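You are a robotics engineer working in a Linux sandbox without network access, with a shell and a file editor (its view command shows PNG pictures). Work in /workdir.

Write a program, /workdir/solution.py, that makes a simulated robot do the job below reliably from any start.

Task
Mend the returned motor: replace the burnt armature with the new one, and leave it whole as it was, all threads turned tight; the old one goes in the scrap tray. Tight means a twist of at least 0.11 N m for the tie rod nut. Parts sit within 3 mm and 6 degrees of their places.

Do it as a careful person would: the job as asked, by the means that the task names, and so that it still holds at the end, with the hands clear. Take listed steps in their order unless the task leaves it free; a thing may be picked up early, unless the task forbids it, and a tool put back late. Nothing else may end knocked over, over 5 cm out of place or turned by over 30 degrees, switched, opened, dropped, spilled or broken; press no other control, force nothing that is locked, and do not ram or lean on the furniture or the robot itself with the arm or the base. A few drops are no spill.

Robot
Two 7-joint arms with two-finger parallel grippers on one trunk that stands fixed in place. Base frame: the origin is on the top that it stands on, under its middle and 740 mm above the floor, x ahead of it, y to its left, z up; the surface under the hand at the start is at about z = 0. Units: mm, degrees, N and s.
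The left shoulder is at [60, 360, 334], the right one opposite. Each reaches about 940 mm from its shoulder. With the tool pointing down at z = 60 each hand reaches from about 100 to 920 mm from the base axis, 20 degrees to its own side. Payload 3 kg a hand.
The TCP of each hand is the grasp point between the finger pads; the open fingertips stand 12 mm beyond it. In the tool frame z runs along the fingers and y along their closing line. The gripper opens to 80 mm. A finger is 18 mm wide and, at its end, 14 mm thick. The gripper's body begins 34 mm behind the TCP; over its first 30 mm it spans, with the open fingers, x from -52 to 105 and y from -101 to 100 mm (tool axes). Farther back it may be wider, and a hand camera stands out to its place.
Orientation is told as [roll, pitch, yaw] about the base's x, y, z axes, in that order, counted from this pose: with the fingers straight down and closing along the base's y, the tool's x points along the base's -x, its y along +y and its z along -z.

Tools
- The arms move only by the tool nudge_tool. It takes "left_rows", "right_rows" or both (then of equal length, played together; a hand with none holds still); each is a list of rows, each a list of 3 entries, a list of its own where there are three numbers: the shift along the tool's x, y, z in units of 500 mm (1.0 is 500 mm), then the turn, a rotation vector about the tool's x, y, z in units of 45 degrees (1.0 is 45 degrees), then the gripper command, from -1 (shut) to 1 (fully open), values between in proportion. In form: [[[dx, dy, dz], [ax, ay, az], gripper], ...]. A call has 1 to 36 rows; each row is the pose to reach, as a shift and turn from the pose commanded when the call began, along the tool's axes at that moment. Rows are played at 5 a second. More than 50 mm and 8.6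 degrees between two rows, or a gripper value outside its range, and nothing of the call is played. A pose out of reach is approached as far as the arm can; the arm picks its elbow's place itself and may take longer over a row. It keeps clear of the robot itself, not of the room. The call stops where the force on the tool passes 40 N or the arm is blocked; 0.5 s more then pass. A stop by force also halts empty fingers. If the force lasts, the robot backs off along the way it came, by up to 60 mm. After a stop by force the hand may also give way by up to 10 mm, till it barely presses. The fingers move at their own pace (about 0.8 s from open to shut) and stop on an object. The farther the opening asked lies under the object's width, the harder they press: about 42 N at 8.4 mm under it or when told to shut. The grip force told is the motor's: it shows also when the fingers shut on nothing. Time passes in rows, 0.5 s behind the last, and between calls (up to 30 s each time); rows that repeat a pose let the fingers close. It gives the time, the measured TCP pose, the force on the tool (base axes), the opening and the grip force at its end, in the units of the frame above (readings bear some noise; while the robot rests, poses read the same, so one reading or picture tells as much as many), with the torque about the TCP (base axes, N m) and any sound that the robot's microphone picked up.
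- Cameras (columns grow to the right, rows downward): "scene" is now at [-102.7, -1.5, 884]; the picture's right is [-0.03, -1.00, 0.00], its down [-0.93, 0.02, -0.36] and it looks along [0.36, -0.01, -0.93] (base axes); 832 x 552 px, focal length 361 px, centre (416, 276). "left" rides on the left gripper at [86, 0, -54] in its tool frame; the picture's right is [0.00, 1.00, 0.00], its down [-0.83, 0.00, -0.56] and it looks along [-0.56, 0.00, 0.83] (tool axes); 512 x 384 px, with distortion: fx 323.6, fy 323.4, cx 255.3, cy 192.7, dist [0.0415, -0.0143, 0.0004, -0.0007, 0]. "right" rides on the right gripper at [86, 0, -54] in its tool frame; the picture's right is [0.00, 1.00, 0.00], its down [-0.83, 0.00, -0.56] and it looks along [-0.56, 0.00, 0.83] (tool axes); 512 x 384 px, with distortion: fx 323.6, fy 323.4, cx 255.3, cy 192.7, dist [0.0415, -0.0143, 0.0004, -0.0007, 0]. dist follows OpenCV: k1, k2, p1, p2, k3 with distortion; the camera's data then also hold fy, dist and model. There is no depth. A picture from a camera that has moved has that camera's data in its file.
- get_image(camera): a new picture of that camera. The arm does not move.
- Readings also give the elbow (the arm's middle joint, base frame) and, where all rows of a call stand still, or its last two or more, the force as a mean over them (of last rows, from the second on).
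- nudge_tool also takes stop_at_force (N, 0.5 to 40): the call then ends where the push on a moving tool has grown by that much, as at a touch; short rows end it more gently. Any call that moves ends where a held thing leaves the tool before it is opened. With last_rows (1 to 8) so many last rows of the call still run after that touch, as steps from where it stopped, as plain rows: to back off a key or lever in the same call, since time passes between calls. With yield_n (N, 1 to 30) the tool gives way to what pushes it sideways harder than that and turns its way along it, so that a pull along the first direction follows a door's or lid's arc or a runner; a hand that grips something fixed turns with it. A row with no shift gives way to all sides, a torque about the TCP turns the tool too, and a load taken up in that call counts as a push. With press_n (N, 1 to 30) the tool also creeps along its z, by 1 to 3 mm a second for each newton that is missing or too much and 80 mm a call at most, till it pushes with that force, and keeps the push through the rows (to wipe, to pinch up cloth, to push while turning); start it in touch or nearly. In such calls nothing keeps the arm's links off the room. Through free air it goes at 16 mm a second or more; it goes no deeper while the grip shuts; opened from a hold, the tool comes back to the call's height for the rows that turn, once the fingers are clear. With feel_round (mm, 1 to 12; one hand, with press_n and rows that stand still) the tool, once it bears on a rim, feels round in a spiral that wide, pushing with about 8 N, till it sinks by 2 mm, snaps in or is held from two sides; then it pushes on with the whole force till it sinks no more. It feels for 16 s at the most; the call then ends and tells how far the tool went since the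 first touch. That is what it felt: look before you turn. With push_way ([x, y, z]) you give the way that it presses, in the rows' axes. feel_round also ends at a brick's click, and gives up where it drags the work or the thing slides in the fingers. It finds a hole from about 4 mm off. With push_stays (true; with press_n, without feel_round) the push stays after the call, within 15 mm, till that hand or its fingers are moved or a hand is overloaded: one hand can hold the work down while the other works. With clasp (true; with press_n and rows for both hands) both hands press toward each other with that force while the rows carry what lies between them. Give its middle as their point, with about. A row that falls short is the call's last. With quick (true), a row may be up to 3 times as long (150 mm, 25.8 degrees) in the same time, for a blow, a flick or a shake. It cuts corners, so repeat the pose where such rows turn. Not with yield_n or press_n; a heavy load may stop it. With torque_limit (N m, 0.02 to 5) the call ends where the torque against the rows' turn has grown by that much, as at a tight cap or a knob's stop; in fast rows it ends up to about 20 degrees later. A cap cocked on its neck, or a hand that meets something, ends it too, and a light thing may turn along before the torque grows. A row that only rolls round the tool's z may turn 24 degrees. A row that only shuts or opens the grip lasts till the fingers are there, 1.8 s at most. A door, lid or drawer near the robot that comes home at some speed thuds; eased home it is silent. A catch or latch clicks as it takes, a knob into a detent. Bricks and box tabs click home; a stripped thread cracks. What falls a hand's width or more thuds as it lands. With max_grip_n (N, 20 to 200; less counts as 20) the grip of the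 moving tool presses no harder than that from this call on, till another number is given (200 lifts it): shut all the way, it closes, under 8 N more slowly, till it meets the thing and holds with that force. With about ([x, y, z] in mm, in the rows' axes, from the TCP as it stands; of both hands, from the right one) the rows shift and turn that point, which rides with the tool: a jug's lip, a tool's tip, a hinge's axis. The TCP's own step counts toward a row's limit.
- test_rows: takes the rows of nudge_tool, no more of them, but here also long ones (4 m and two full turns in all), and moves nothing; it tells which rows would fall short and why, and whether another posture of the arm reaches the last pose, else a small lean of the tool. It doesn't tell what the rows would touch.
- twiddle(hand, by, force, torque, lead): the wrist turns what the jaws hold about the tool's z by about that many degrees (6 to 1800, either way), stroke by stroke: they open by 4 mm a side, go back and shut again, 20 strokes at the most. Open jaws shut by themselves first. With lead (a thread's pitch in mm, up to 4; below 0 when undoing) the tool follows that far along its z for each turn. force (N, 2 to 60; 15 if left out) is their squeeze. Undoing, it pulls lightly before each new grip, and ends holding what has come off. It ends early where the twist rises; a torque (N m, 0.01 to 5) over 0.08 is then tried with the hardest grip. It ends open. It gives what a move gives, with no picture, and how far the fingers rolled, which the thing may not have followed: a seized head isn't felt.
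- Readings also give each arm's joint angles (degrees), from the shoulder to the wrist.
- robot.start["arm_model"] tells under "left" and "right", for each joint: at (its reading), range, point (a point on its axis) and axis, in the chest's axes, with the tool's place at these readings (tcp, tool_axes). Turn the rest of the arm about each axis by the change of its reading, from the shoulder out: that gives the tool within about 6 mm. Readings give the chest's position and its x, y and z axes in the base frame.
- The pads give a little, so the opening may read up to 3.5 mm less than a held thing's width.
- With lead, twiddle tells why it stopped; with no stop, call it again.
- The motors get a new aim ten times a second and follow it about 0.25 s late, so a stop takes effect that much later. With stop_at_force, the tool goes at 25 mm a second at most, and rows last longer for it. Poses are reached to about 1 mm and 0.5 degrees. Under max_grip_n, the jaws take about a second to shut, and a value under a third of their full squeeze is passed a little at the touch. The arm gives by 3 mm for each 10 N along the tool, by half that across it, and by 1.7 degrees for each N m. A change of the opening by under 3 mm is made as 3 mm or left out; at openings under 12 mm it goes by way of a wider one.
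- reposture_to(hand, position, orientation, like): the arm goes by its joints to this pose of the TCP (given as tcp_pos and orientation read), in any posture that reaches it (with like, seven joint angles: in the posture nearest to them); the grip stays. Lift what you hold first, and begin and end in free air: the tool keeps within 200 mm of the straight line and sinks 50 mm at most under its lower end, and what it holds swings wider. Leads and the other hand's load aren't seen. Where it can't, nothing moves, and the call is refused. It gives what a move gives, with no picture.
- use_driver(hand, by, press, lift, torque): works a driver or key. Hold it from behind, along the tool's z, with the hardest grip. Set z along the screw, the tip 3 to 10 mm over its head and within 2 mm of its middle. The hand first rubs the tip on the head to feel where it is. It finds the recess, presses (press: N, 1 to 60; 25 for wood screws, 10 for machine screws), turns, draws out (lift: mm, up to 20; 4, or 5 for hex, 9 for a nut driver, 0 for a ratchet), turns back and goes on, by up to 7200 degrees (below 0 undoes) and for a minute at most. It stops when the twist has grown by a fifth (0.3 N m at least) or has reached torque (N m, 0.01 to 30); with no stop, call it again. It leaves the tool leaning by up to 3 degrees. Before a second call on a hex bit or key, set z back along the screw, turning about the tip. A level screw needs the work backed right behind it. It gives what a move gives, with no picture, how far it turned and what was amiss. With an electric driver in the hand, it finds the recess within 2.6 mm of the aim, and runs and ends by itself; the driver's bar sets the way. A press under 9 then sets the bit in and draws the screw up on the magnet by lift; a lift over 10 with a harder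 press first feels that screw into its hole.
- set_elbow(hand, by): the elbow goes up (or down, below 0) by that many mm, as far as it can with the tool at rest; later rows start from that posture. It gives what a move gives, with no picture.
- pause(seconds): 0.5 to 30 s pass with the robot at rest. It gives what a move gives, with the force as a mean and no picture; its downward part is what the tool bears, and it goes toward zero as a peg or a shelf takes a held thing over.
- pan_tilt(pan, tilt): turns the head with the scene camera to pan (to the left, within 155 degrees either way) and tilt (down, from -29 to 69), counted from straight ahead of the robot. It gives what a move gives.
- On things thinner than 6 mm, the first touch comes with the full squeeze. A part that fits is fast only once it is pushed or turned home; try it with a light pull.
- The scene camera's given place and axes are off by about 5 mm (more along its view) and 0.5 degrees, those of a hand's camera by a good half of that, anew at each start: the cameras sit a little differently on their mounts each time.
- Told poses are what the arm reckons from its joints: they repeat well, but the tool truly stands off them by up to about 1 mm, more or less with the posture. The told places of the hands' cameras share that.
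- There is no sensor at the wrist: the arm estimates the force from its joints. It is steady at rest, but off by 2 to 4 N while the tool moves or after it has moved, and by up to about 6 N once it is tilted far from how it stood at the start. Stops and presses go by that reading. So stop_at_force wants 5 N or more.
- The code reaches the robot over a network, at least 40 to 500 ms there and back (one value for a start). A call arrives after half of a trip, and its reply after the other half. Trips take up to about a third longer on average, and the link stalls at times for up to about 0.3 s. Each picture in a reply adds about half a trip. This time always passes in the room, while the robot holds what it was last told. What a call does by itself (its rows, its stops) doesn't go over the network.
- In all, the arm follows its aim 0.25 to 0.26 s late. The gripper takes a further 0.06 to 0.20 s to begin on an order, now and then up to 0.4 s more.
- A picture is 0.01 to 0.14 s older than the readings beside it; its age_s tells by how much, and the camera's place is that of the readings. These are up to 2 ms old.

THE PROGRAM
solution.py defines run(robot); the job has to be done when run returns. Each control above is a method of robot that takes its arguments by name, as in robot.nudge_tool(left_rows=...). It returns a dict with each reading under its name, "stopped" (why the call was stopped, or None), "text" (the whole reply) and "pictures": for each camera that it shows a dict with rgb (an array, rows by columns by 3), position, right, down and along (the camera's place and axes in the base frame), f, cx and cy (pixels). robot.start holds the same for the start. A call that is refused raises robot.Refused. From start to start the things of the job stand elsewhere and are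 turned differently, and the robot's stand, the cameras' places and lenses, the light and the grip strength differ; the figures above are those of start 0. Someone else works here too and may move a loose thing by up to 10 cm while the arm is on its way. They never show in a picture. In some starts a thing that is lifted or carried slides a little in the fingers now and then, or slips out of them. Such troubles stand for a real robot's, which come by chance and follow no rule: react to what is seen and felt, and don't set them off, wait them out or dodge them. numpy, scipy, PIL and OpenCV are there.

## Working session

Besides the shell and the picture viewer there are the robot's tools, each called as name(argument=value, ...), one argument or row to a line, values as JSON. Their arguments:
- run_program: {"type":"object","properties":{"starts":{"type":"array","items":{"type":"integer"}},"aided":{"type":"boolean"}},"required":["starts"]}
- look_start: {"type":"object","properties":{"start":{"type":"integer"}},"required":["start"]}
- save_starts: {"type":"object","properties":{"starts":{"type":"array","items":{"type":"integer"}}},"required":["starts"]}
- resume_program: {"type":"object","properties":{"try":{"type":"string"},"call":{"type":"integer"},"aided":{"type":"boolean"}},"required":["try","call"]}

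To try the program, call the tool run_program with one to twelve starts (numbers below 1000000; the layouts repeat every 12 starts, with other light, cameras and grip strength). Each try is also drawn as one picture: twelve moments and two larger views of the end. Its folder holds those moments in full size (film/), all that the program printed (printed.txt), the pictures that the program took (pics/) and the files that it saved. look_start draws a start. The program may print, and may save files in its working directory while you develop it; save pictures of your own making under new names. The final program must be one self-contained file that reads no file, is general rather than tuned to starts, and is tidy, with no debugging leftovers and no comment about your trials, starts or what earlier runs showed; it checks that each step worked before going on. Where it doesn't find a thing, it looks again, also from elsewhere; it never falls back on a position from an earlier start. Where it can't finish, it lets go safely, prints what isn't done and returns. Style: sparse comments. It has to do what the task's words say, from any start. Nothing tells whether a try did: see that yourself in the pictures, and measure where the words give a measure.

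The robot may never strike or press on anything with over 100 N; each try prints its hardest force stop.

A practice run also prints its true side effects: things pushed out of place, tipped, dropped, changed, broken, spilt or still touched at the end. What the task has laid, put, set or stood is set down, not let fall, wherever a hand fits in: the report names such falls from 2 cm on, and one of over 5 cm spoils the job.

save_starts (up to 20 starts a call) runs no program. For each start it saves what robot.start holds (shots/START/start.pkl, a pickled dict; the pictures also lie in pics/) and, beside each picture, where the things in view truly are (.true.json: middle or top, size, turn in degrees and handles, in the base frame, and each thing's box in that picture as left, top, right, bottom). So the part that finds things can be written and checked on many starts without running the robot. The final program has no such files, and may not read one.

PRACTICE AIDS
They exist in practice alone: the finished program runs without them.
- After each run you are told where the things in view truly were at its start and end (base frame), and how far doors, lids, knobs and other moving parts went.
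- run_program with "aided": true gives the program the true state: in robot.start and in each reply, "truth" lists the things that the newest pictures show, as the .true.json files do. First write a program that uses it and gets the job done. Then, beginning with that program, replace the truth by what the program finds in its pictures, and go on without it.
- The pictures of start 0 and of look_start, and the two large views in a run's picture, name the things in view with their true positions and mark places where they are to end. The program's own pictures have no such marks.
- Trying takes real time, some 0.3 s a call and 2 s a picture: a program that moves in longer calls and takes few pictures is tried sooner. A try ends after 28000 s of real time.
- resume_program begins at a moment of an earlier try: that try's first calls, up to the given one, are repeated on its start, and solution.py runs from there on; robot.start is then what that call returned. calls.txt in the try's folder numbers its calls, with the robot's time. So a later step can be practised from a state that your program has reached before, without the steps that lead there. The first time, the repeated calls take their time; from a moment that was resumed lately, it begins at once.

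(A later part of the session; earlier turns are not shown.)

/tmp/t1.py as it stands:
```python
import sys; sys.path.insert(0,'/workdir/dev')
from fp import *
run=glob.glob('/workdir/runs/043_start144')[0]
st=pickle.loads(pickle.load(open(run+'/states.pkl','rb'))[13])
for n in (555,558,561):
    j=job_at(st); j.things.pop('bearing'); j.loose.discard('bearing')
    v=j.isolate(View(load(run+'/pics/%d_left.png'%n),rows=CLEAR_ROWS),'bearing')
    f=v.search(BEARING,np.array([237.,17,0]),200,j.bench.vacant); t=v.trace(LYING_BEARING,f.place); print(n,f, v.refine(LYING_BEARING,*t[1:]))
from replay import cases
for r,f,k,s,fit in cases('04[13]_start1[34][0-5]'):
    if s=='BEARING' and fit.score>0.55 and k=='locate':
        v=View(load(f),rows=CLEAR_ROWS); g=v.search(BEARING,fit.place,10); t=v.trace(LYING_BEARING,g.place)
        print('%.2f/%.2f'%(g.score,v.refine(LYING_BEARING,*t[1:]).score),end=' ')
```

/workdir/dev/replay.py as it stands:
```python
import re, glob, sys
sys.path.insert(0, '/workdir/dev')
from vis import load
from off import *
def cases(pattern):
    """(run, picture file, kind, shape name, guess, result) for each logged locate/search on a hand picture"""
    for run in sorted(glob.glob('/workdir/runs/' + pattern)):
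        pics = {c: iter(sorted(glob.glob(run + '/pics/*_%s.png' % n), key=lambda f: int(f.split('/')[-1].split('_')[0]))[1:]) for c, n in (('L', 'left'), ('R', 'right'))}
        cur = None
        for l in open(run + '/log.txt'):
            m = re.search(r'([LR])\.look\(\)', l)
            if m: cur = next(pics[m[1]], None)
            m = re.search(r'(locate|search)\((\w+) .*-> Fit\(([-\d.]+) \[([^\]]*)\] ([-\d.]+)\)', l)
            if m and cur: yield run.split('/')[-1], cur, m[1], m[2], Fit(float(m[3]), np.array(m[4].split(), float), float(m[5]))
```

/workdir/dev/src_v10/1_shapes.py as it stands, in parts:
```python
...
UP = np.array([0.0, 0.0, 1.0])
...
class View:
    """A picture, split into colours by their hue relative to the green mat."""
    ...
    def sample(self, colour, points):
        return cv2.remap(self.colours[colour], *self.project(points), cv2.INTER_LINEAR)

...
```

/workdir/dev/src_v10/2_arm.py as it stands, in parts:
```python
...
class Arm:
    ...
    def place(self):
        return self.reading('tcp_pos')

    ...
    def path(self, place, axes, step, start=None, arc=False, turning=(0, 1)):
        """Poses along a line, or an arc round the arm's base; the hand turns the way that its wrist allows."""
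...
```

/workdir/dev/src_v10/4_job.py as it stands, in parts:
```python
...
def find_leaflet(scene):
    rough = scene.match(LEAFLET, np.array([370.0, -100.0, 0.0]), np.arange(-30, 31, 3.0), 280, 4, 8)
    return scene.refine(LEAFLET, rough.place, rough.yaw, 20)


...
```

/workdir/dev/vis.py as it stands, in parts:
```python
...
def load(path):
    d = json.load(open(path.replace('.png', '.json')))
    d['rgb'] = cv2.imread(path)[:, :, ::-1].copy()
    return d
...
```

```bash
cd /workdir && sed -n 1,430p src/4_job.py
```

```text
# hang: from the TCP down to the foot of the held part; feeler: the opening at which the fingertips bear on its top.
# entry, on, seat: heights of its foot in the motor where it meets its guide, is surely on it, and is home.
Part = namedtuple('Part', 'shape width height hang feeler entry on seat')
PARTS = {'armature': Part(ARMATURE, 5, 100.7, 97.7, 0, 48, 27, 14),
         'ring': Part(RING, 44, 12, 14, 30, 122, 88, 76),
         'spacer': Part(SPACER, 12, 8, 14.5, 8, 115, 104, 94),
         'bearing': Part(BEARING, 19, 7, 13.5, 8, 115, 113.5, 102),
         'shield': Part(SHIELD, 45, 27, 22, 24, 115, 95, 88),
         **dict.fromkeys(['first nut', 'second nut'], Part(NUT, 14.5, 14, 15, 0, 122, 120.6, 115))}
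OLD = 'old armature'
ARMATURES = 'armature', OLD
SHAPES = {OLD: BURNT, 'tray': TRAY, **{name: part.shape for name, part in PARTS.items()}}
NUTS = {'first nut': -ROD, 'second nut': ROD}
LYING = {'ring': LYING_RING, 'spacer': LYING_SPACER, 'bearing': LYING_BEARING, 'shield': LYING_SHIELD,
         **dict.fromkeys(NUTS, LYING_NUT)}
FLANGES = 'ring', 'shield'
DISCS = *FLANGES, 'bearing'  # these look quite different on edge
PITCH, THREAD, STROKE = 0.7, 4.5, 262.0
TIGHT = 0.18
FINGERTIP = 12.1
GROOVE = 5.5  # with this hang the bearing's edge catches in the pads' groove, which holds a hard pull

# Heights on an armature that stands in the motor.
TIP, CORE, SHAFT_TOP = 14.0, 59.0, 114.7
FINGER_TOP = 72.5  # of the right hand, when it holds the core

# The right hand holds an armature upright with the middle of its core at HANDOVER.
HANDOVER = np.array([320.0, 100.0, 350.0])
UPRIGHT = frame(-90, 115)
WAY_IN = [np.array([400.0, -80.0, 380.0]), HANDOVER - 30 * UPRIGHT[:, 2] - [0, 60, 0], HANDOVER - 30 * UPRIGHT[:, 2]]
SIDE = Grasp(CORE_RADIUS * UP - 2 * frame(180, 25)[:, 2], 30, 46, 180, 25)

# Where a part is tried when it doesn't go on, in the tool frame; it can slide in the fingers only along x.
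HOPS = [np.zeros(3)] + [0.9 * along(angle) for angle in (0, 180, 60, 240, 120, 300)]
HOPS += [sign * offset * along(0) for offset in (2, 3.5, 5, 6.5, 8) for sign in (1, -1)]


def at_handover(height):
    """The place at the handover of what stands at this height in the motor."""
    return HANDOVER + (height - CORE) * UP


def usual_grasp(name):
    part = PARTS[name]
    return Grasp(part.hang * UP, part.width, part.width + 16)


def find_leaflet(scene):
    rough = scene.match(LEAFLET, np.array([370.0, -100.0, 0.0]), np.arange(-30, 31, 3.0), 280, 4, 8)
    return scene.refine(LEAFLET, rough.place, rough.yaw, 20)


class Job:
    def __init__(self, robot):
        self.rig, self.bench = Rig(robot), Bench()
        self.left, self.right, self.things = self.rig.left, self.rig.right, self.bench.things
        self.loose, self.reserved = {'armature'}, {}
        self.askew = {}  # loose things that are 'lying', 'upturned' or in an 'unclear' position
        self.looked_for, self.doubted, self.seats = set(), [], {}
        self.fell_at, self.scene_shift, self.early_touch = HANDOVER, np.zeros(3), 0.0

    # Sharing the bench

    def is_sideways(self):
        return self.right.aim_axes[2, 2] > -0.7

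    def is_at_handover(self, arm):
        return apart(arm.aim, HANDOVER) < 12 and arm.aim[2] > HANDOVER[2] - 10

    def swing_right(self, angle):
        arm = self.right
        angle -= direction(arm.aim - arm.base) - direction(arm.gate - arm.base)
        if abs(angle) > 3:
            arm.swing(angle)

    def withdraw(self):
        """Takes the right hand back from the handover to its gate."""
        arm = self.right
        if self.is_sideways() and arm.aim[1] > arm.gate[1] + 5:
            for place in WAY_IN[::-1] + [arm.gate]:
                if place[1] < arm.aim[1] - 1:
                    arm.move(place, UPRIGHT, 8 if place is WAY_IN[-1] else 15)

    def present(self):
        """Brings the right hand in sideways to the handover, under the left one."""
        left, right = self.left, self.right
        if self.is_at_handover(right):
            return
        self.withdraw()
        if not self.is_sideways():
            if not right.is_resting():
                self.bench.travel(right, right.gate, frame(-90))
            right.reposture(right.gate, -90)
            right.move(right.gate, UPRIGHT)
        if not left.load:
            self.bench.travel(left, at_handover(180), frame(180 if right.load == 'armature' else -90))
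        self.swing_right(0)
        for place in WAY_IN:
            right.move(place, UPRIGHT, 10 if place is WAY_IN[-1] else 15)
        if right.feel(HANDOVER - 2 * UPRIGHT[:, 2]):
            raise Mishap('the right hand met something at the handover')

    def engage(self, arm):
        """Gets the other hand out of this one's way."""
        left, right = self.left, self.right
        if self.is_sideways():
            if right.load and self.is_at_handover(left):
                left.rise(at_handover(180)[2], 8)
            self.withdraw()
            if right.load and arm is left:
                self.swing_right(-70)
                return arm
            if arm is right:
                self.bench.retire(left)
            self.swing_right(0)
            right.move(right.gate, frame(-90))
        self.stand_back(right if arm is left else left)
        return arm

    def stand_back(self, arm):
        """Rests an arm; if that clears the view, it sees whether the leaflet has been moved."""
        if not arm.is_resting():
            self.bench.retire(arm)
            if self.left.is_resting() and self.right.is_resting():
                leaflet = find_leaflet(self.overview(0))
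                if leaflet.score > 0.38:
                    self.things['leaflet'] = leaflet

    def hand_for(self, name, place):
        left, right = (arm.ease(level(place, 15), -arm.twist(place, 0), DOWN_AXES) for arm in (self.left, self.right))
        enough = 12 if name in ARMATURES else -16
        return self.engage(self.left if left > min(right, enough) or self.right.load else self.right)

    # Looking

    def overview(self, pan):
        self.rig.call('pan_tilt', pan=pan, tilt=62)
        return View(self.rig.call('get_image', camera='scene')['pictures']['scene'], self.scene_shift)

    def survey(self):
        self.things.clear()
        self.scene_shift = np.zeros(3)
        for arm in (self.right, self.left):
            arm.move([min(arm.aim[0], 470), arm.aim[1], max(arm.aim[2], 320)], step=25)
            self.bench.retire(arm)
        middle, needed = np.array([250.0, 0.0, 0.0]), {'motor', 'tray', 'armature', 'leaflet'}
        for pan in (0, 20, -20):
            scene = self.overview(pan)
            sights = {'motor': scene.search(MOTOR, middle, 300), 'tray': scene.search(TRAY, middle, 420),
                      'armature': scene.search(ARMATURE, middle, 420), 'leaflet': find_leaflet(scene),
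                      'left bin': scene.match(BIN, middle + [290, 480, 0], [0.0], 220, 4, 8),
                      'right bin': scene.match(BIN, middle - [-290, 580, 0], [0.0], 220, 4, 8)}
            self.things.update({name: fit for name, fit in sights.items()
                                if fit.score > 0.27 and name not in self.things})
            if needed <= set(self.things):
                break
        if 'motor' not in self.things:
            raise Mishap('the motor is not in sight')

        rough = self.things['motor']
        self.bench.travel(self.left, level(rough.place, 300), frame(-90))
        view = self.left.look()
        stand = view.search(STAND, rough.place, 300)
        motor = self.calibrate(view.search(MOTOR, rough.place, 40))
        self.scene_shift = motor.place - rough.place
        for name, fit in self.things.items():
            self.things[name] = fit._replace(place=fit.place + self.scene_shift)
        self.things['motor'] = motor._replace(yaw=wrap(motor.yaw + 90, 180) - 90)
        if stand.score > 0.5:
            self.things['stand'] = stand
        for name in sorted({'tray', 'armature'} - set(self.things)):
            self.find(name, self.sightings(name, middle))

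    def views(self, arm, place, top):
        """Two pictures with the hand half a turn apart, so that errors of the camera's mount cancel.

        Where the hand has no room to turn, there is only one.
        """
        z, middle, count = self.bench.spin_height(place, top + 56), -arm.twist(place, 0), 0
        if z is not None:
            pitch = max(0.0, 27 - np.degrees(np.arctan2(86, z + 54 - top)))
            for twist in (90, -90) if arm.wrist > 0 else (-90, 90):
                if self.bench.try_travel(arm, level(place, z), frame(middle + twist, pitch)):
                    count += 1
                    yield arm.look()
        if not count:
            yield self.bench.look_at(arm, level(place, top), 170)

    def calibrate(self, motor):
        """Finds how the left camera truly sits on its hand, from the motor's known size and height."""
        arm = self.left
        arm.camera_shift = np.zeros(3)
        views = [(view.picture, arm.axes) for view in self.views(arm, motor.place, 129)]
        lifts = np.arange(-10.5, 11, 1.5)
        scores = sum(np.array([view.refine(MOTOR, motor.place + lift * UP, motor.yaw, 14).score for lift in lifts])
                     for view in (View(picture, rows=CLEAR_ROWS) for picture, _ in views))
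        arm.camera_shift[2] = np.interp(summit(scores), np.arange(len(lifts)), lifts)
        for _ in range(2):
            fits = [View(picture, axes @ arm.camera_shift, CLEAR_ROWS).locate(MOTOR, motor, 14) for picture, axes in views]
            motor = mean_fit(fits, MOTOR)
            arm.camera_shift += views[0][1].T @ (motor.place - fits[0].place)
        if motor.score < 0.4 or len(views) < 2:
            raise Mishap('the motor is not where it seemed to be')
        return motor

    def measure(self, arm, shape, guess, reach=8.0):
        """The exact place of a thing near a guess, if it is there and both views agree on it."""
        fits = []
        for view in self.views(arm, guess.place, guess.place[2] + height_of(shape)):
            fits.append(view.locate(shape, fits[0] if fits else guess, reach))
            if fits[-1].score < shape.least:
                return None
        return mean_fit(fits, shape) if apart(fits[0].place, fits[-1].place) < (6 if arm is self.left else 14) else None

    def isolate(self, view, name):
        others = {'motor', 'stand', 'leaflet', 'left bin', 'right bin', 'tray', *self.loose} - {name}
        others -= {'tray'} if name in ARMATURES else set()
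        return self.bench.blot(view, others & set(self.things), 0 if name in ('bearing', OLD) else 6)

    def hunt(self, last, everywhere):
        """Views from two sides of a thing's last place, then of the whole bench: (view, middle, reach)."""
        arm = self.right if last[1] < -300 and last[0] > 300 and not self.right.load else self.left
        for count in range(2):
            yield self.bench.look_at(self.engage(arm), last, 330, arm.yaw if count else None), last, 200
        if everywhere:
            self.stand_back(self.engage(self.left))
            for y in (-250, 250):
                yield self.overview(y / 15), np.array([230.0, y, 0.0]), 370
            places = [np.array([x, y, 0.0]) for x in (130, 350) for y in (-280, -80, 120, 320)]
            for place in sorted(places, key=partial(apart, last)):
                yield self.bench.look_at(self.engage(self.left), place, 330), place, 200

    def seek(self, view, name, middle, reach):
        shapes = [SHAPES[name], LYING[name]] if name in DISCS else [SHAPES[name]]
        return max((view.search(shape, middle, reach, self.bench.vacant) for shape in shapes), key=lambda fit: fit.score)

    def sightings(self, name, last, everywhere=True):
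        for view, middle, reach in self.hunt(level(last, 0), everywhere):
            self.isolate(view, name)
            for _ in range(2):
                fit = self.seek(view, name, middle, reach)
                if fit.score < SEEN:
                    break
                yield fit
                view.blot(post(12, 0, 14) + fit.place)

    def look_over(self, arm, name, guess):
        """Looks straight down on a thing that may lie anyhow, and notes how it does."""
        shape, fit = SHAPES[name], guess
        for _ in range(3):
            middle = fit.place
            view = self.bench.look_at(arm, level(middle, 10), 210 if name in FLANGES + ARMATURES else 150)
            fit = self.seek(self.isolate(view, name), name, middle, 110)
            if fit.score < SEEN or apart(fit.place, middle) < 30:
                break
        if fit.score < 0.8 * shape.least:
            return None, None
        self.askew[name] = 'unclear'
        if name not in LYING:
            return fit, None
        lying, upright = view.trace(LYING[name], fit.place), view.search(shape, fit.place, 25) if name in DISCS else fit
        slim = view.refine(LYING[name], lying.place, lying.yaw).score > 1.35 * upright.score
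        if slim if name in DISCS else view.discord(shape, upright) > 2:
            self.askew[name] = 'lying'
        return upright, lying

    def examine(self, arm, name, guess):
        shape = SHAPES[name]
        fit = None if name in self.askew else self.measure(arm, shape, guess, 14)
        if fit:
            return fit
        rough, lying = self.look_over(arm, name, guess)
        if rough and self.askew[name] == 'unclear':
            fit = self.measure(arm, shape, rough, 14)
            if fit:
                del self.askew[name]
            if fit and name in NUTS:
                view = arm.look()
                upright, upturned = view.discord(NUT, fit), view.discord(UPTURNED_NUT, fit)
                if min(upright, upturned) > 2.5:
                    self.askew[name] = 'lying'
                elif upturned < upright + 0.3:
                    self.askew[name] = 'upturned' if upturned < upright - 0.3 else 'unclear'
            if name == 'shield':
                view = arm.look()
                if view.locate(UPTURNED_SHIELD, rough, 14).score > view.locate(SHIELD, rough, 14).score:
                    self.askew[name] = 'upturned'
        return lying if self.askew.get(name) == 'lying' else fit or rough

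    def find(self, name, guesses=None, faint=True):
        """Measures where a loose thing lies and tells which hand is over it; a faint likeness is the last resort."""
        known, likenesses = self.things.get(name), []
        for guess in guesses or chain([known], self.sightings(name, known.place)):
            arm = self.hand_for(name, guess.place)
            fit = self.examine(arm, name, guess)
            if fit and (fit.score > SHAPES[name].least or known and apart(fit.place, known.place) < 20):
                self.things[name] = fit
                return arm
            if fit:
                likenesses.append(fit)
        if not (faint and likenesses):
            raise Unseen(f'the {name} is not in sight')
        self.things[name] = max(likenesses, key=lambda fit: fit.score)
        return self.find(name, [self.things[name]], False)

    def confirm(self, arm, name, slack=8):
        """A last look before the hand goes down, unless a doubt of this place has already proved wrong."""
        fit = self.things[name]
        check = arm.look().refine(SHAPES[name], fit.place, fit.yaw, 1.5 * slack)
        if check.score < SEEN or apart(check.place, fit.place) > slack:
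            if all(apart(fit.place, place) > 0.7 * slack for place in self.doubted):
                self.doubted.append(fit.place)
                raise Mishap(f'the {name} seems to have moved')

    # Handling things on the bench

    def take(self, arm, name, grasp, slack=2.5):
        place, axes = grasp.pose(*self.things[name][1:])
        self.bench.failed.append((place, axes))
        arm.jaws(grasp.opening)
        self.bench.travel(arm, self.bench.above(place, axes, grasp.opening, [name]), axes)
        if name not in self.askew:
            self.confirm(arm, name)
        if arm.feel(place):
            arm.move(arm.aim + 2 * UP, free=False)
            if arm.aim[2] > place[2] + (10 if name in self.askew else 5):
                self.askew[name] = 'unclear'
                raise Mishap(f'the hand met something beside the {name}')
        skew = wrap(grasp.yaw, 90) * (name in ARMATURES)
        arm.close_on(grasp.width, min(slack + 1, 0.7 * grasp.width), slack + 0.5 * abs(skew))
        self.bench.failed.pop()
        arm.hold(name, self.things.pop(name), grasp._replace(yaw=grasp.yaw - skew))
        self.loose.remove(name)
        arm.rise(place[2] + 40, 8)

    def pick(self, arm, name, grasps):
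        """Takes a thing in whichever of these ways there is room for, with the other hand if need be."""
        other = self.right if arm is self.left else self.left
        try:
            grasp = self.bench.best_grasp(arm, grasps, name)
        except Cramped:
            if other.load:
                raise
            arm = self.engage(other)
            self.bench.enter(arm)
            grasp = self.bench.best_grasp(arm, grasps, name)
        self.take(arm, name, grasp, 6)
        return arm

    def set_down(self, arm, spot, grasp):
        name, (place, axes) = arm.load, grasp.pose(spot.place, spot.yaw)
        self.bench.travel(arm, place + 35 * UP, axes)
        arm.feel(level(place, max(place[2] - 2, 1 - (hand_points(arm.gap) @ axes[2]).min())))
        early, before = arm.place[2] - place[2], self.early_touch
        self.early_touch = early
        # The same early touch at two places comes from a thing that has shifted in the fingers.
        if early > 5 + 0.55 * grasp.width + 0.3 * abs(grasp.site[0]) and abs(early - before) > 4:
            self.things[f'obstacle {len(self.things)}'] = spot
            raise Mishap(f'something lies in the way of the {name}')
        self.things[name] = spot
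        self.reserved.pop(name, None)
        self.loose.add(name)
        arm.release(max(arm.gap + 16, grasp.opening))
        arm.rise(place[2] + max(early, 0) + 45, 10)

    def spot_for(self, name, uses):
        """A free place at which each (arm, grasp) of uses can handle the thing; the first puts it there."""
        arm, grasp = uses[0]
        self.bench.enter(arm)
        keep_clear = None
        if name != 'armature' and 'armature' in self.things:
            place, axes = SIDE.pose(*self.things['armature'][1:])
            keep_clear = place + hand_points(SIDE.opening) @ axes.T
        tried = []
        for spot in Bench({**self.reserved, **self.things}).free_spots(name, uses, keep_clear):
            if all(apart(spot.place, other.place) + abs(wrap(spot.yaw - other.yaw)) / 4 > 40 for other in tried):
                if self.bench.reaches(arm, *grasp.pose(spot.place, spot.yaw)):
                    return spot
                tried.append(spot)
                if len(tried) == 30:
                    self.bench.straighten(arm)
        raise Mishap(f'there is no room for the {name}')

    def park(self, arm, next_use=None):
        """Sets the held thing down where it can be taken again."""
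        name, grasp = arm.load, arm.grasp
        if name in ARMATURES:
            next_use = self.right, SIDE
        uses = [(self.engage(arm), grasp._replace(cost=0)), next_use or (self.left, usual_grasp(name))]
        self.set_down(arm, self.spot_for(name, uses), grasp)

    def turn_over(self, name):
        """The left hand holds the shield out by its cup, and the right one takes it by its flange."""
        left, right, part, way = self.left, self.right, PARTS[name], UPRIGHT[:, 2]
        self.bench.travel(left, HANDOVER + 70 * way, frame(0))
        left.move(left.aim, frame(0, 0, -65))
        right.jaws(part.width + 18)
        self.present()
        if left.feel(right.aim + (left.hang + part.hang - part.height) * way):
            raise Mishap(f'the {name} met the right hand')
        right.close_on(part.width, 7, 6)
        right.hold(name, Fit(1, right.place - part.hang * UP, 0), usual_grasp(name))
        left.release(part.width + 14)
        left.move(HANDOVER + 120 * way, step=8)
        left.move(left.aim + 60 * UP, frame(0))
        self.park(right)

    def stand_up(self, arm, name, grasps, tipped):
        if not tipped:
            arm = self.engage(self.left)
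        self.take(arm, name, self.bench.best_grasp(arm, grasps, name), 6)
        if tipped:
            arm.grasp = tipped
            self.park(arm, (arm, grasps[0]))
        else:
            self.turn_over(name)

    def fetch(self, name):
        """Takes a part off the bench with the left hand, after standing it up or moving it if need be."""
        for _ in range(9):
            arm, next_use = self.find(name), None
            posture = self.askew.get(name)
            if posture in ('lying', 'upturned'):
                grasps, tipped = righting_grasps(name, posture)
                try:
                    self.stand_up(arm, name, grasps, tipped)
                    continue
                except Cramped:
```

```bash
cd /workdir && sed -n 431,860p src/4_job.py
```

```text
                    next_use = self.left, grasps[0]
            arm = self.pick(self.engage(arm), name, round_grasps(name, posture))
            if arm is self.left and not posture and arm.grasp.cost == 0 and abs(arm.gap - PARTS[name].width) < 3:
                return
            self.park(arm, next_use)
        raise Mishap(f'the {name} does not stay upright')

    def pick_armature(self, arm, name):
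        """The ring on the old armature leaves only its core and its long end free."""
        grasps = armature_grasps()
        if name == OLD and 'ring' not in self.loose:
            grasps = [grasp for grasp in grasps if grasp.site[0] <= 0 and abs(wrap(grasp.yaw, 180)) <= 10]
        return self.pick(arm, name, grasps)

    def is_ready(self, name):
        fit = self.things[name]
        return name not in self.askew and self.bench.merit(self.right, SIDE, fit.place, fit.yaw, [name]) >= 6

    def lay_ready(self, name):
        """Sees to it that the right hand can take an armature by its core."""
        if name not in self.loose:
            raise Unseen(f'the {name} is lost')
        arm = self.find(name)
        if not self.is_ready(name):
            self.park(self.pick_armature(arm, name))
            self.askew.pop(name, None)
            self.find(name)

    def take_by_core(self, name):
        self.lay_ready(name)
        self.take(self.engage(self.right), name, SIDE)

    def plan_bench(self):
        if 'armature' not in self.loose or not self.is_ready('armature'):
            self.lay_ready('armature')
        for name in FLANGES:
            self.reserved[name] = self.spot_for(name, [(self.engage(self.left), usual_grasp(name))])

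    # Work at the motor

    def site(self, name):
        motor = self.things['motor']
        return motor.place + NUTS.get(name, 0) * along(motor.yaw)

    def measure_site(self, name):
        """The housing sits loose in its nest, so it is measured anew by its tie rods."""
        motor = self.things['motor']
        if name in NUTS:
            tip = self.measure(self.engage(self.left), ROD_TIP, Fit(0, self.site(name), 0))
            fit = tip and motor._replace(place=motor.place + tip.place - self.site(name))
        else:
            fit = self.measure(self.engage(self.left), RODS, motor)
        if not fit:
            raise Mishap('the tie rods are not in sight')
        self.things['motor'] = fit

    def touch(self, place, yaw, opening, lowest, force=7.0):
        """Lowers the left fingertips from a place, tells the height at which they stopped, and comes back."""
        arm = self.left
        self.bench.travel(arm, place, frame(yaw))
        arm.jaws(opening)
        arm.feel(level(place, lowest + FINGERTIP), force, 1.5)
        height = arm.place[2] - FINGERTIP
        arm.rise(max(place[2], arm.aim[2] + 10), 10)
        return height

    def probe(self, name, force=7.0):
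        """Presses on a part in the motor and tells the height of its foot."""
        part, site = PARTS[name], self.site(name)
        self.engage(self.left)
        foot = self.touch(level(site, 175 if name == 'shield' else 160), self.things['motor'].yaw, part.feeler,
                          part.seat + part.height - 3 - 0.4 * force, force) - part.height
        if foot < (self.seats[name] - 0.8 if name in self.seats else part.seat - 3):
            self.rig.missing = self.rig.missing or {name: site}
            raise Mishap(f'the {name} is not on the motor')
        return foot

    def probe_held(self, yaw):
        """How far the armature at the handover has slid up in the right hand."""
        top = at_handover(SHAFT_TOP)
        return self.touch(at_handover(160), yaw, 0, top[2] - 14, 6) - top[2]

    def grip_at(self, place, yaw, opening):
        arm = self.left
        arm.jaws(opening)
        self.bench.travel(arm, place + 35 * UP, frame(yaw))
        if arm.feel(place):
            raise Mishap('the fingers met something on their way down')
        return arm

    def reach_nut(self, name, foot, twist):
        arm, site = self.left, self.site(name)
        arm.jaws(24)
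        self.bench.travel(arm, level(site, 160), frame(twist - arm.twist(site, 0)))
        if arm.feel(level(site, foot + PARTS[name].hang)):
            raise Mishap(f'the fingers did not pass the {name}')

    def turn_nut(self, name, foot, goal):
        """Runs a nut along its thread from one height to another, stroke by stroke."""
        arm, angle = self.left, (foot - goal) / PITCH * 360
        count = int(abs(angle) / STROKE) + 1
        self.reach_nut(name, foot, angle / count / 2)
        for _ in range(count):
            arm.close_on(PARTS[name].width)
            met = arm.roll(angle / count, PITCH, **({'torque_limit': 0.3} if angle > 0 else {}))
            arm.jaws(24)
            if met:
                break
            arm.roll(-angle / count)

    def unscrew(self, name, foot):
        arm = self.left
        self.turn_nut(name, foot, max(self.seats.setdefault(name, foot) + THREAD, foot + 0.1))
        if not any('come off' in arm.twiddle(by=-720, lead=-PITCH, force=40, torque=0.4)[0] for _ in range(4)):
            raise Mishap(f'the {name} does not come off')

    def take_off(self, name):
        """Takes a part off the motor and sets it down on the bench."""
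        arm, part = self.left, PARTS[name]
        if name in self.loose:
            return
        foot, yaw = self.probe(name), self.things['motor'].yaw
        if name in NUTS:
            self.unscrew(name, foot)
            foot = arm.place[2] - part.hang
        else:
            self.grip_at(level(self.site(name), foot + part.hang), yaw, part.width + 14).close_on(part.width)
        arm.hold(name, Fit(1, level(arm.place, foot), yaw), usual_grasp(name))
        arm.rise(134 + part.hang, 4)
        self.park(arm)

    def hand_over_old(self):
        """The bearing sits tight on the shaft, so armature, spacer and ring come out with it."""
        left, right, part, motor = self.left, self.right, PARTS['bearing'], self.things['motor']
        if OLD in self.loose:
            return
        if not left.load:
            foot = self.probe('bearing')
            self.grip_at(level(motor.place, foot + GROOVE), motor.yaw, part.width + 14).close_on(part.width)
            left.hold(OLD, motor._replace(place=level(motor.place, foot - part.seat + TIP)))
        if not self.is_at_handover(left):
            left.rise(170, 4)
            left.rise(237, 10)
            self.bench.travel(left, at_handover(part.seat + GROOVE), frame(-90))
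        elif self.is_at_handover(right):
            # The ring hangs just above the right fingers, which may have caught it.
            left.move(level(left.aim, min(left.aim[2] + 2.5, at_handover(part.seat + GROOVE + 7.5)[2])), free=False)
        right.jaws(52)
        self.present()
        right.close_on(30)
        right.hold(OLD, Fit(1, at_handover(TIP), 0), SIDE)
        left.hold('bearing', Fit(1, at_handover(part.seat), -90), usual_grasp('bearing'))

    def strip(self, name, foot):
        """Draws a part off the old armature, which the right hand holds."""
        arm, part = self.left, PARTS[name]
        if name in self.loose:
            return
        if OLD in self.loose:
            self.take_by_core(OLD)
        if self.right.load != OLD:
            raise Mishap('the right hand has lost the old armature')
        if not arm.load:
            self.present()
            foot = max(foot + self.probe_held(-90) + 1, FINGER_TOP)
            self.grip_at(at_handover(foot + (GROOVE if name == 'bearing' else part.hang)), -90, 1.8 * part.width + 4)
            self.rig.missing[name] = self.rig.missing.get(name, self.fell_at)
            arm.close_on(part.width, over=32 if name == 'ring' else 2.5)
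            del self.rig.missing[name]
            arm.hold(name, Fit(1, at_handover(foot), -90), usual_grasp(name))
        if name == 'bearing':
            arm.move(arm.aim + 35.5 * UP, step=1, free=False)
        elif arm.feel(at_handover(SHAFT_TOP + part.hang + 12)):
            arm.release(1.8 * part.width + 4)
            raise Mishap(f'the {name} sticks on the shaft')
        self.park(arm)

    def look_into_tray(self, arm):
        """Measures the tray anew and tells whether the old armature lies in it."""
        view = self.bench.look_at(self.engage(arm), self.things['tray'].place, 330)
        tray = view.search(TRAY, self.things['tray'].place, 140)
        if tray.score > SEEN:
            self.things['tray'] = tray
        else:
            tray = self.things['tray']

        def inside(places):
            return (abs((places - tray.place) @ turn(tray.yaw))[..., :2] < [68, 46]).all(-1)

        return view.search(SCRAP, tray.place + 4 * UP, 70, inside).score > SCRAP.least

    def lay_in_tray(self, arm):
        self.look_into_tray(arm)
        tray, arm.hang = self.things['tray'], 40
        held = SIDE._replace(site=19 * UP, pitch=14) if arm.grasp.pitch >= SIDE.pitch else arm.grasp
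        lay = [held._replace(site=turn(half + skew) @ held.site + [x, 0, 4], yaw=held.yaw + half + skew,
                             cost=(abs(skew) + abs(x)) / 10)
               for half in (0, 180) for skew in range(-40, 41, 20) for x in (-18, 0, 18)]
        grasp = self.bench.best_grasp(arm, lay, 'tray')
        place, axes = grasp.pose(tray.place, tray.yaw)
        self.bench.travel(arm, place + 130 * UP, axes)
        self.confirm(arm, 'tray', 20)
        self.set_down(arm, tray, grasp)

    def scrap_old(self):
        arm = self.right if self.right.load else self.left
        if OLD in self.loose:
            if self.look_into_tray(arm):
                return
            arm = self.pick_armature(self.find(OLD), OLD)
        if arm.load != OLD:
            raise Mishap('the old armature is lost')
        try:
            self.lay_in_tray(arm)
        except Cramped:
            self.park(arm)
            raise
        if not self.look_into_tray(arm):
            raise Mishap('the old armature is not seen in the tray')

    def hand_over_new(self):
        """The left hand takes the shaft crosswise to the right one's jaws, which leaves it straight both ways."""
        left, right, part = self.left, self.right, PARTS['armature']
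        self.take_by_core('armature')
        self.present()
        foot = TIP + self.probe_held(180)
        self.grip_at(at_handover(foot + part.hang), 180, 29).close_on(part.width)
        left.hold('armature', Fit(1, level(left.place, at_handover(foot)[2]), 0))
        right.release(52)

    def lower_onto(self, name):
        """Lowers the held part onto its guide; where it lands on an edge, it tries again close by."""
        arm, part, site = self.engage(self.left), PARTS[name], self.site(name)
        yaw = self.things['motor'].yaw + (wrap(arm.skew, 180) if part.shape.period == 180 else 0)
        axes = frame(STROKE / 2 - arm.twist(site, 0) if name in NUTS else yaw)
        self.bench.travel(arm, level(site, 140 + arm.hang), axes)
        if name == 'bearing':
            # It sinks by only 2 mm before it binds, so its face is first felt against the shaft's end.
            arm.move(level(site, SHAFT_TOP + 10 + arm.hang) + 6 * axes[:, 1], step=8)
            if arm.feel(arm.aim - 16 * UP, 6, 1):
                arm.hang = arm.foot[2] = arm.place[2] - SHAFT_TOP
            arm.move(arm.aim + 8 * UP, step=4, free=False)
        elif arm.feel(level(site, part.entry + 3 + arm.hang)):
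            arm.hang = arm.foot[2] = arm.place[2] - part.entry
        for hop in HOPS[:None if name == 'armature' else 9]:
            arm.settle(level(site, part.entry + 2) + axes @ hop, axes, arm.foot)
            arm.feel(level(arm.aim, part.seat + arm.hang - 4), 6, 1.5)
            if arm.place[2] - arm.hang < part.on:
                return
            arm.move(level(arm.aim, part.entry + 4 + arm.hang), step=4, free=False)
        self.askew[name] = 'unclear'
        raise Mishap(f'the {name} does not go on')

    def fit(self, name):
        arm, part = self.left, PARTS[name]
        if name in self.loose:
            self.measure_site(name)
            if name == 'armature':
                self.hand_over_new()
            else:
                self.fetch(name)
        if arm.load:
            self.lower_onto(name)
            if name == 'bearing':
                arm.feel(level(arm.aim, part.seat + arm.hang - 2), 20, 1)
            if name in NUTS:
                arm.roll(STROKE, PITCH, press_n=5)
                arm.resync()
            arm.release(part.width + 14)
            arm.rise(160, 10)
        foot = self.probe(name, 30 if name == 'bearing' else 7)
        if name in NUTS:
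            foot = self.run_down(name, foot)
        if foot > self.seats.get(name, part.seat) + 1.8:
            if name not in ('armature', 'bearing'):
                self.take_off(name)
                self.askew[name] = 'unclear'
            raise Mishap(f'the {name} does not go home')

    def run_down(self, name, foot):
        """Stops just short of the end shield, which one tight nut alone would tilt."""
        for _ in range(6):
            if foot < self.seats[name] + 0.65 or foot > PARTS[name].on:
                break
            self.turn_nut(name, foot, self.seats[name] + 0.4)
            self.left.rise(160, 10)
            foot = self.probe(name)
        return foot

    def tighten(self):
        """Tightens the nuts in turn, a little at a time, until neither gives any more."""
        arm, firm = self.engage(self.left), 0
        for count, name in enumerate(list(NUTS) * 8):
            self.reach_nut(name, self.seats[name], 100)
            stopped, rolled = arm.twiddle(by=130, lead=PITCH, force=40, torque=TIGHT if count < 10 else 0.8 * TIGHT)
            arm.rise(160, 10)
            if 'twist' in stopped or 'too hard' in stopped:
                firm = firm + 1 if rolled < 40 else 1
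            else:
                firm = 0
            if firm == 2:
                return
        raise Mishap('the nuts do not get tight')

    def finish(self):
        fit = self.measure(self.engage(self.left), MOTOR, self.things['motor'])
        self.bench.retire(self.left)
        if not fit:
            raise Mishap('the motor does not look whole')

    # Troubles

    def free_hands(self):
        """Lifts the hands out of whatever they were at, and sets down what they can."""
        for arm in (self.left, self.right):
            if not arm.load:
                if self.is_at_handover(arm):
                    arm.jaws(max(arm.gap + 6, 58))
                elif arm.grip == -1 and arm.gap > 1:
                    arm.jaws(arm.gap + 6)
                if not (arm is self.right and self.is_sideways()):
                    self.bench.edge_out(arm)
                    arm.rise(at_handover(180)[2] if self.is_at_handover(arm) else 170, 8)
        for arm in (self.left, self.right):
            if arm.load in PARTS and arm.grasp:
                self.bench.edge_out(arm)
                arm.rise(134 + arm.hang, 5)
                self.park(arm)

    def clear_shield(self, name):
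        """Moves a nut that has fallen onto the end shield to the bench."""
        arm, motor, part = self.engage(self.left), self.things['motor'], PARTS[name]
        view = self.bench.look_at(arm, level(motor.place, part.entry), 150)
        for other in set(NUTS) - self.loose - {name}:
            view.blot(post(9, part.seat, 135) + self.site(other))
        fit = view.search(NUT, level(motor.place, part.seat), 26)
        if fit.score > NUT.least and apart(fit.place, motor.place) < ROD and apart(fit.place, self.site(name)) > 6:
            self.grip_at(fit.place + part.hang * UP, motor.yaw, part.width + 16).close_on(part.width, 7, 6)
            arm.hold(name, fit, usual_grasp(name))
            arm.rise(134 + part.hang, 4)
            self.park(arm)

    def clear_ring(self, name):
        """Gropes on either side of the shaft for a small part that has fallen onto the brush ring."""
        arm, motor, part = self.engage(self.left), self.things['motor'], PARTS[name]
        for side in (-19.5, 19.5):
            place = level(motor.place + side * along(motor.yaw), PARTS['shield'].seat)
            arm.jaws(48)
            self.bench.travel(arm, level(place, 160), frame(motor.yaw))
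            arm.feel(place + (FINGERTIP + 2) * UP)
            arm.jaws(4.5)
            if arm.reading('finger_force') > 5:
                arm.jaws(0)
                arm.hold(name, Fit(1, arm.place - part.hang * UP, 0), usual_grasp(name))
                arm.rise(146 + part.hang, 4)
                return self.park(arm)
            arm.jaws(20)
            arm.rise(160, 10)

    def recover(self):
        self.free_hands()
        for name, last in list(self.rig.missing.items()):
            if name in SHAPES and name not in self.loose:
                first = name not in self.looked_for
                self.looked_for.add(name)
                self.askew[name] = 'unclear'
                self.things.pop(name, None)
                if first and apart(last, self.things['motor'].place) < 90:
                    if name in NUTS:
                        self.clear_shield(name)
                    elif name in ('spacer', 'bearing') and 'armature' not in self.loose:
                        self.clear_ring(name)
                try:
                    self.find(name, None if name in self.loose else self.sightings(name, last, not first), not first)
                except Unseen:
                    continue
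                self.loose.add(name)
                self.fell_at = self.things[name].place
            self.looked_for.discard(name)
            del self.rig.missing[name]

    def attempt(self, what, step):
        self.rig.missing, self.looked_for = {}, set()
        for count in range(10):
            try:
                if count:
                    self.recover()
                step()
                return True
            except Mishap as mishap:
                print(f'Trouble in "{what}": {mishap}')
        return False

    def let_go(self, arm):
        if self.engage(arm).load:
            grasp = arm.grasp or Grasp(arm.hang * UP, 30, 46)
            self.set_down(arm, self.spot_for(OLD, [(arm, grasp)]), grasp)
        self.bench.retire(arm)

    def give_up(self):
        for step in [self.free_hands, partial(self.let_go, self.left), partial(self.let_go, self.right)] * 2:
            try:
                step()
            except Mishap as mishap:
                print(f'Trouble in letting go: {mishap}')

    def steps(self):
        return [('find the things', self.survey), ('lay the new armature ready', self.plan_bench),
                *[(f'take off the {name}', partial(self.take_off, name)) for name in (*NUTS, 'shield')],
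                ('take out the old armature', self.hand_over_old),
                *[(f'take off the {name}', partial(self.strip, name, foot))
                  for name, foot in (('bearing', 102), ('spacer', 94), ('ring', 73.5))],
                ('scrap the old armature', self.scrap_old),
                *[(f'fit the {name}', partial(self.fit, name)) for name in PARTS],
                ('tighten the nuts', self.tighten), ('check the motor', self.finish)]


def run(robot):
    job = Job(robot)
    steps = job.steps()
    for count, (what, step) in enumerate(steps):
        if not job.attempt(what, step):
            job.give_up()
            print('Not done:', ', '.join(what for what, _ in steps[count:]))
            return
    print('The motor is mended and the burnt armature is in the scrap tray.')
```

```bash
cd /workdir && cat dev/t1.py dev/off.py dev/vis.py dev/ed.py; ls runs | tail -20
```

```text
import sys, pickle; sys.path.insert(0,'dev')
from vis import load
from off import *
for r in sorted(glob.glob('runs/062*')):
    out = []
    for f in sorted(glob.glob(r + '/pics/*_scene.png'))[1:6]:
        fit = find_leaflet(View(load(f)))
        out.append('%s %.2f %s %.0f' % (f.split('/')[-1][:3], fit.score, fit.place[:2].round(), fit.yaw))
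    print(r[5:], ' | '.join(out))
import json, glob, numpy as np
exec(''.join(open(f).read() for f in sorted(glob.glob('/workdir/src/*.py'))))
np.set_printoptions(suppress=True, precision=1, linewidth=200)
T = json.load(open('/workdir/dev/things.json'))
class FakeArm(Arm):
    def __init__(self, name, side):
        self.name, self.side = name, side
        self.base = np.array([60.0, 360.0 * side, 0.0])
L, R = FakeArm('left', 1), FakeArm('right', -1)
def layout(k):
    b = Bench()
    b.things.update({n: Fit(1, np.array(p, float), y) for n, (p, y) in T[str(k)].items()})
    b.things['left bin'] = Fit(1, np.array([545., 520, 0]), 0); b.things['right bin'] = Fit(1, np.array([545., -520, 0]), 0)
    return b
import numpy as np, cv2, json
def load(path):
    d = json.load(open(path.replace('.png', '.json')))
    d['rgb'] = cv2.imread(path)[:, :, ::-1].copy()
    return d
def project(pic, P):
    A = np.array([pic['right'], pic['down'], pic['along']], float)
    c = (np.asarray(P, float) - pic['position']) @ A.T
    x, y = c[..., 0] / c[..., 2], c[..., 1] / c[..., 2]
    k1, k2, p1, p2, k3 = pic.get('dist', [0] * 5)
    r2 = x * x + y * y; s = 1 + k1 * r2 + k2 * r2 * r2
    xd = x * s + 2 * p1 * x * y + p2 * (r2 + 2 * x * x); yd = y * s + p1 * (r2 + 2 * y * y) + 2 * p2 * x * y
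    return np.stack([pic['f'] * xd + pic['cx'], pic.get('fy', pic['f']) * yd + pic['cy']], -1)
def ortho(pic, o, u, v, ru, rv, res, grid=5):
    U, V = np.meshgrid(np.arange(-ru, ru, res), np.arange(-rv, rv, res))
    P = np.array(o, float) + U[..., None] * np.array(u, float) + V[..., None] * np.array(v, float)
    m = project(pic, P).astype(np.float32)
    im = cv2.remap(pic['rgb'], m[..., 0], m[..., 1], cv2.INTER_CUBIC)
    im = (255 * (im / 255.) ** 0.7).astype(np.uint8)
    if grid:
        for a in np.arange(-(ru // grid) * grid, ru, grid):
            for b in np.arange(-(rv // grid) * grid, rv, grid):
                cv2.circle(im, (int((a + ru) / res), int((b + rv) / res)), 2 if (a == 0 or b == 0) else 1, (255, 255, 0) if a % 10 == 0 and b % 10 == 0 else (0, 200, 255), -1)
    return im
S, A, B, J = ['/workdir/src/' + f for f in ('1_shapes.py', '2_arm.py', '3_bench.py', '4_job.py')]
def sub(f, a, b):
    s = open(f).read(); assert s.count(a) == 1, (f, a, s.count(a)); open(f, 'w').write(s.replace(a, b))
def between(f, a, b, new):
    """replaces from the start of a up to (not including) b"""
    s = open(f).read(); assert s.count(a) == 1, (f, a, s.count(a)); i = s.index(a); j = s.index(b, i + 1) if b else len(s)
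    open(f, 'w').write(s[:i] + new + s[j:])
059_start187
060_start187
061_start184
062_start192
062_start193
062_start194
062_start195
062_start196
062_start197
062_start198
062_start199
062_start200
062_start201
062_start202
062_start203
063_start192
064_start192
065_start192
066_start192
067_start192
```

```bash
cd /workdir && python dev/t1.py 2>&1 | cut -c1-220; ls runs/067_start192; cat runs/067_start192/printed.txt | head; cat dev/things.json | python -c "
import json,sys
T=json.load(sys.stdin)
for k,v in T.items(): print(k, {n:(list(map(round,p[:2])),round(y)) for n,(p,y) in v.items()})"
```

```text
062_start192 012 0.40 [310. -89.] 1 | 409 0.46 [331. -73.] -1 | 428 0.46 [331. -73.] -1
062_start193 013 0.55 [ 396. -201.] 4 | 355 0.55 [ 396. -201.] 4 | 374 0.55 [ 396. -201.] 4
062_start194 013 0.51 [428. -94.] -1 | 367 0.51 [428. -94.] -1 | 386 0.51 [428. -94.] -1
062_start195 013 0.52 [ 402. -195.] 1 | 357 0.51 [163.  -2.] 3 | 373 0.51 [163.  -2.] 3 | 379 0.51 [163.  -2.] 3 | 398 0.51 [163.  -2.] 3
062_start196 013 0.54 [ 376. -244.] 15 | 355 0.54 [ 376. -244.] 15 | 375 0.54 [ 376. -244.] 15
062_start197 013 0.55 [414. -68.] -3 | 378 0.55 [414. -68.] -3 | 397 0.55 [414. -68.] -3
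062_start198 013 0.55 [387. -40.] 4 | 364 0.54 [387. -40.] 4 | 383 0.54 [387. -40.] 4
062_start199 013 0.52 [361. -18.] 12 | 364 0.52 [362. -19.] 12 | 387 0.52 [362. -19.] 12
062_start200 013 0.54 [ 379. -301.] 11 | 357 0.54 [ 379. -301.] 11 | 376 0.54 [ 379. -301.] 11
062_start201 013 0.52 [370. -94.] 9 | 068 0.52 [370. -94.] 9 | 085 0.52 [370. -94.] 9 | 399 0.52 [370. -95.] 9 | 414 0.52 [370. -95.] 9
062_start202 013 0.53 [ 354. -253.] -7 | 357 0.53 [ 355. -252.] -7 | 376 0.53 [ 355. -252.] -7 | 753 0.53 [ 354. -253.] -7 | 759 0.53 [ 354. -253.] -7
062_start203 012 0.52 [439.  28.] 2 | 323 0.52 [439.  28.] 1 | 345 0.51 [439.  28.] 2
calls.txt
film
film.png
log.txt
pics
printed.txt
solution.py
states.pkl
The motor is mended and the burnt armature is in the scrap tray.
0 {'motor': ([210, 0], -90), 'stand': ([267, -200], 89), 'armature': ([129, -200], 70), 'tray': ([304, 300], -63), 'leaflet': ([304, -92], 1)}
1 {'motor': ([210, -150], -90), 'stand': ([270, -363], 89), 'armature': ([314, -252], 314), 'tray': ([251, 192], -104), 'leaflet': ([408, -196], 4)}
2 {'motor': ([210, -150], -90), 'stand': ([271, -355], 90), 'armature': ([329, -259], 310), 'tray': ([204, 197], -124), 'leaflet': ([405, -89], -1)}
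3 {'motor': ([210, -150], -90), 'stand': ([273, -362], 90), 'armature': ([322, -346], 70), 'tray': ([216, 120], -80), 'leaflet': ([397, -198], 2)}
4 {'motor': ([210, -150], -90), 'stand': ([267, -363], 90), 'armature': ([96, -147], 106), 'tray': ([246, 179], -76), 'leaflet': ([368, -245], 16)}
5 {'motor': ([210, -150], -90), 'stand': ([268, -363], 90), 'armature': ([343, -307], 228), 'tray': ([158, 88], -89), 'leaflet': ([414, -72], -3)}
6 {'motor': ([210, -150], -90), 'stand': ([270, -363], 90), 'armature': ([271, -268], 317), 'tray': ([181, 173], -105), 'leaflet': ([395, -38], 4)}
7 {'motor': ([210, 50], -90), 'stand': ([270, -159], 90), 'armature': ([231, -40], 18), 'tray': ([321, 361], -87), 'leaflet': ([363, -24], 12)}
8 {'motor': ([210, -150], -90), 'stand': ([274, -356], 90), 'armature': ([278, -45], 118), 'tray': ([254, 181], -68), 'leaflet': ([377, -290], 12)}
9 {'motor': ([210, -150], -90), 'stand': ([272, -363], 90), 'armature': ([243, -272], 84), 'tray': ([177, 139], -106), 'leaflet': ([377, -94], 9)}
10 {'motor': ([210, -150], -90), 'stand': ([269, -364], 89), 'armature': ([100, -166], 255), 'tray': ([203, 109], -98), 'leaflet': ([351, -243], -6)}
11 {'motor': ([210, -50], -90), 'stand': ([266, -257], 90), 'armature': ([304, -140], 190), 'tray': ([135, 157], -77), 'leaflet': ([426, 30], 1)}
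```

```bash
cd /workdir && ls shots | tr '\n' ' ' | cut -c1-400; echo; cat > dev/t2.py <<'E'
import sys, pickle; sys.path.insert(0,'dev')
from vis import load
from off import *
def backed(scene, places):
    offsets = product((80, 120, 160), range(-120, 121, 40), [0])
    return np.mean([scene.sample('solid', places + offset) for offset in offsets], 0)
for r in sorted(glob.glob('runs/06[2-7]*')):
    out = []
    for f in sorted(glob.glob(r + '/pics/*_scene.png'))[1:3]:
        v = View(load(f))
        fit = find_leaflet(v)
        b = backed(v, (fit.place + 20 * UP)[None, None])[0, 0]
        P = np.array([[[x, y, 20.] for x in range(100, 240, 10)] for y in range(-300, 300, 10)])
        out.append('%s %.2f %s %.0f b=%.2f near=%.2f' % (f.split('/')[-1][:3], fit.score, fit.place[:2].round(), fit.yaw, b, backed(v, P).max()))
    print(r[5:], ' | '.join(out))
E
python dev/t2.py
```

```text
0 1 10 11 2 3 4 5 6 7 8 9 

062_start192 012 0.40 [310. -89.] 1 b=1.00 near=1.00 | 409 0.46 [331. -73.] -1 b=1.00 near=0.81
062_start193 013 0.55 [ 396. -201.] 4 b=1.00 near=0.71 | 355 0.55 [ 396. -201.] 4 b=1.00 near=0.74
062_start194 013 0.51 [428. -94.] -1 b=1.00 near=0.65 | 367 0.51 [428. -94.] -1 b=1.00 near=0.65
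062_start195 013 0.52 [ 402. -195.] 1 b=1.00 near=0.71 | 357 0.51 [163.  -2.] 3 b=0.37 near=0.71
062_start196 013 0.54 [ 376. -244.] 15 b=1.00 near=0.71 | 355 0.54 [ 376. -244.] 15 b=1.00 near=0.86
062_start197 013 0.55 [414. -68.] -3 b=1.00 near=0.63 | 378 0.55 [414. -68.] -3 b=1.00 near=0.62
062_start198 013 0.55 [387. -40.] 4 b=1.00 near=0.59 | 364 0.54 [387. -40.] 4 b=1.00 near=0.51
062_start199 013 0.52 [361. -18.] 12 b=1.00 near=0.71 | 364 0.52 [362. -19.] 12 b=1.00 near=0.71
062_start200 013 0.54 [ 379. -301.] 11 b=1.00 near=0.67 | 357 0.54 [ 379. -301.] 11 b=1.00 near=0.75
062_start201 013 0.52 [370. -94.] 9 b=1.00 near=0.57 | 068 0.52 [370. -94.] 9 b=1.00 near=0.55
062_start202 013 0.53 [ 354. -253.] -7 b=1.00 near=0.71 | 357 0.53 [ 355. -252.] -7 b=1.00 near=0.73
062_start203 012 0.52 [439.  28.] 2 b=1.00 near=0.71 | 323 0.52 [439.  28.] 1 b=1.00 near=0.69
063_start192 004 0.40 [311. -87.] 1 b=1.00 near=1.00 | 013 0.40 [310. -89.] 1 b=1.00 near=1.00
064_start192 
065_start192 
066_start192 
067_start192 090 0.28 [ 160. -137.] -3 b=1.00 near=1.00 | 092 0.40 [310. -89.] 1 b=1.00 near=1.00
```

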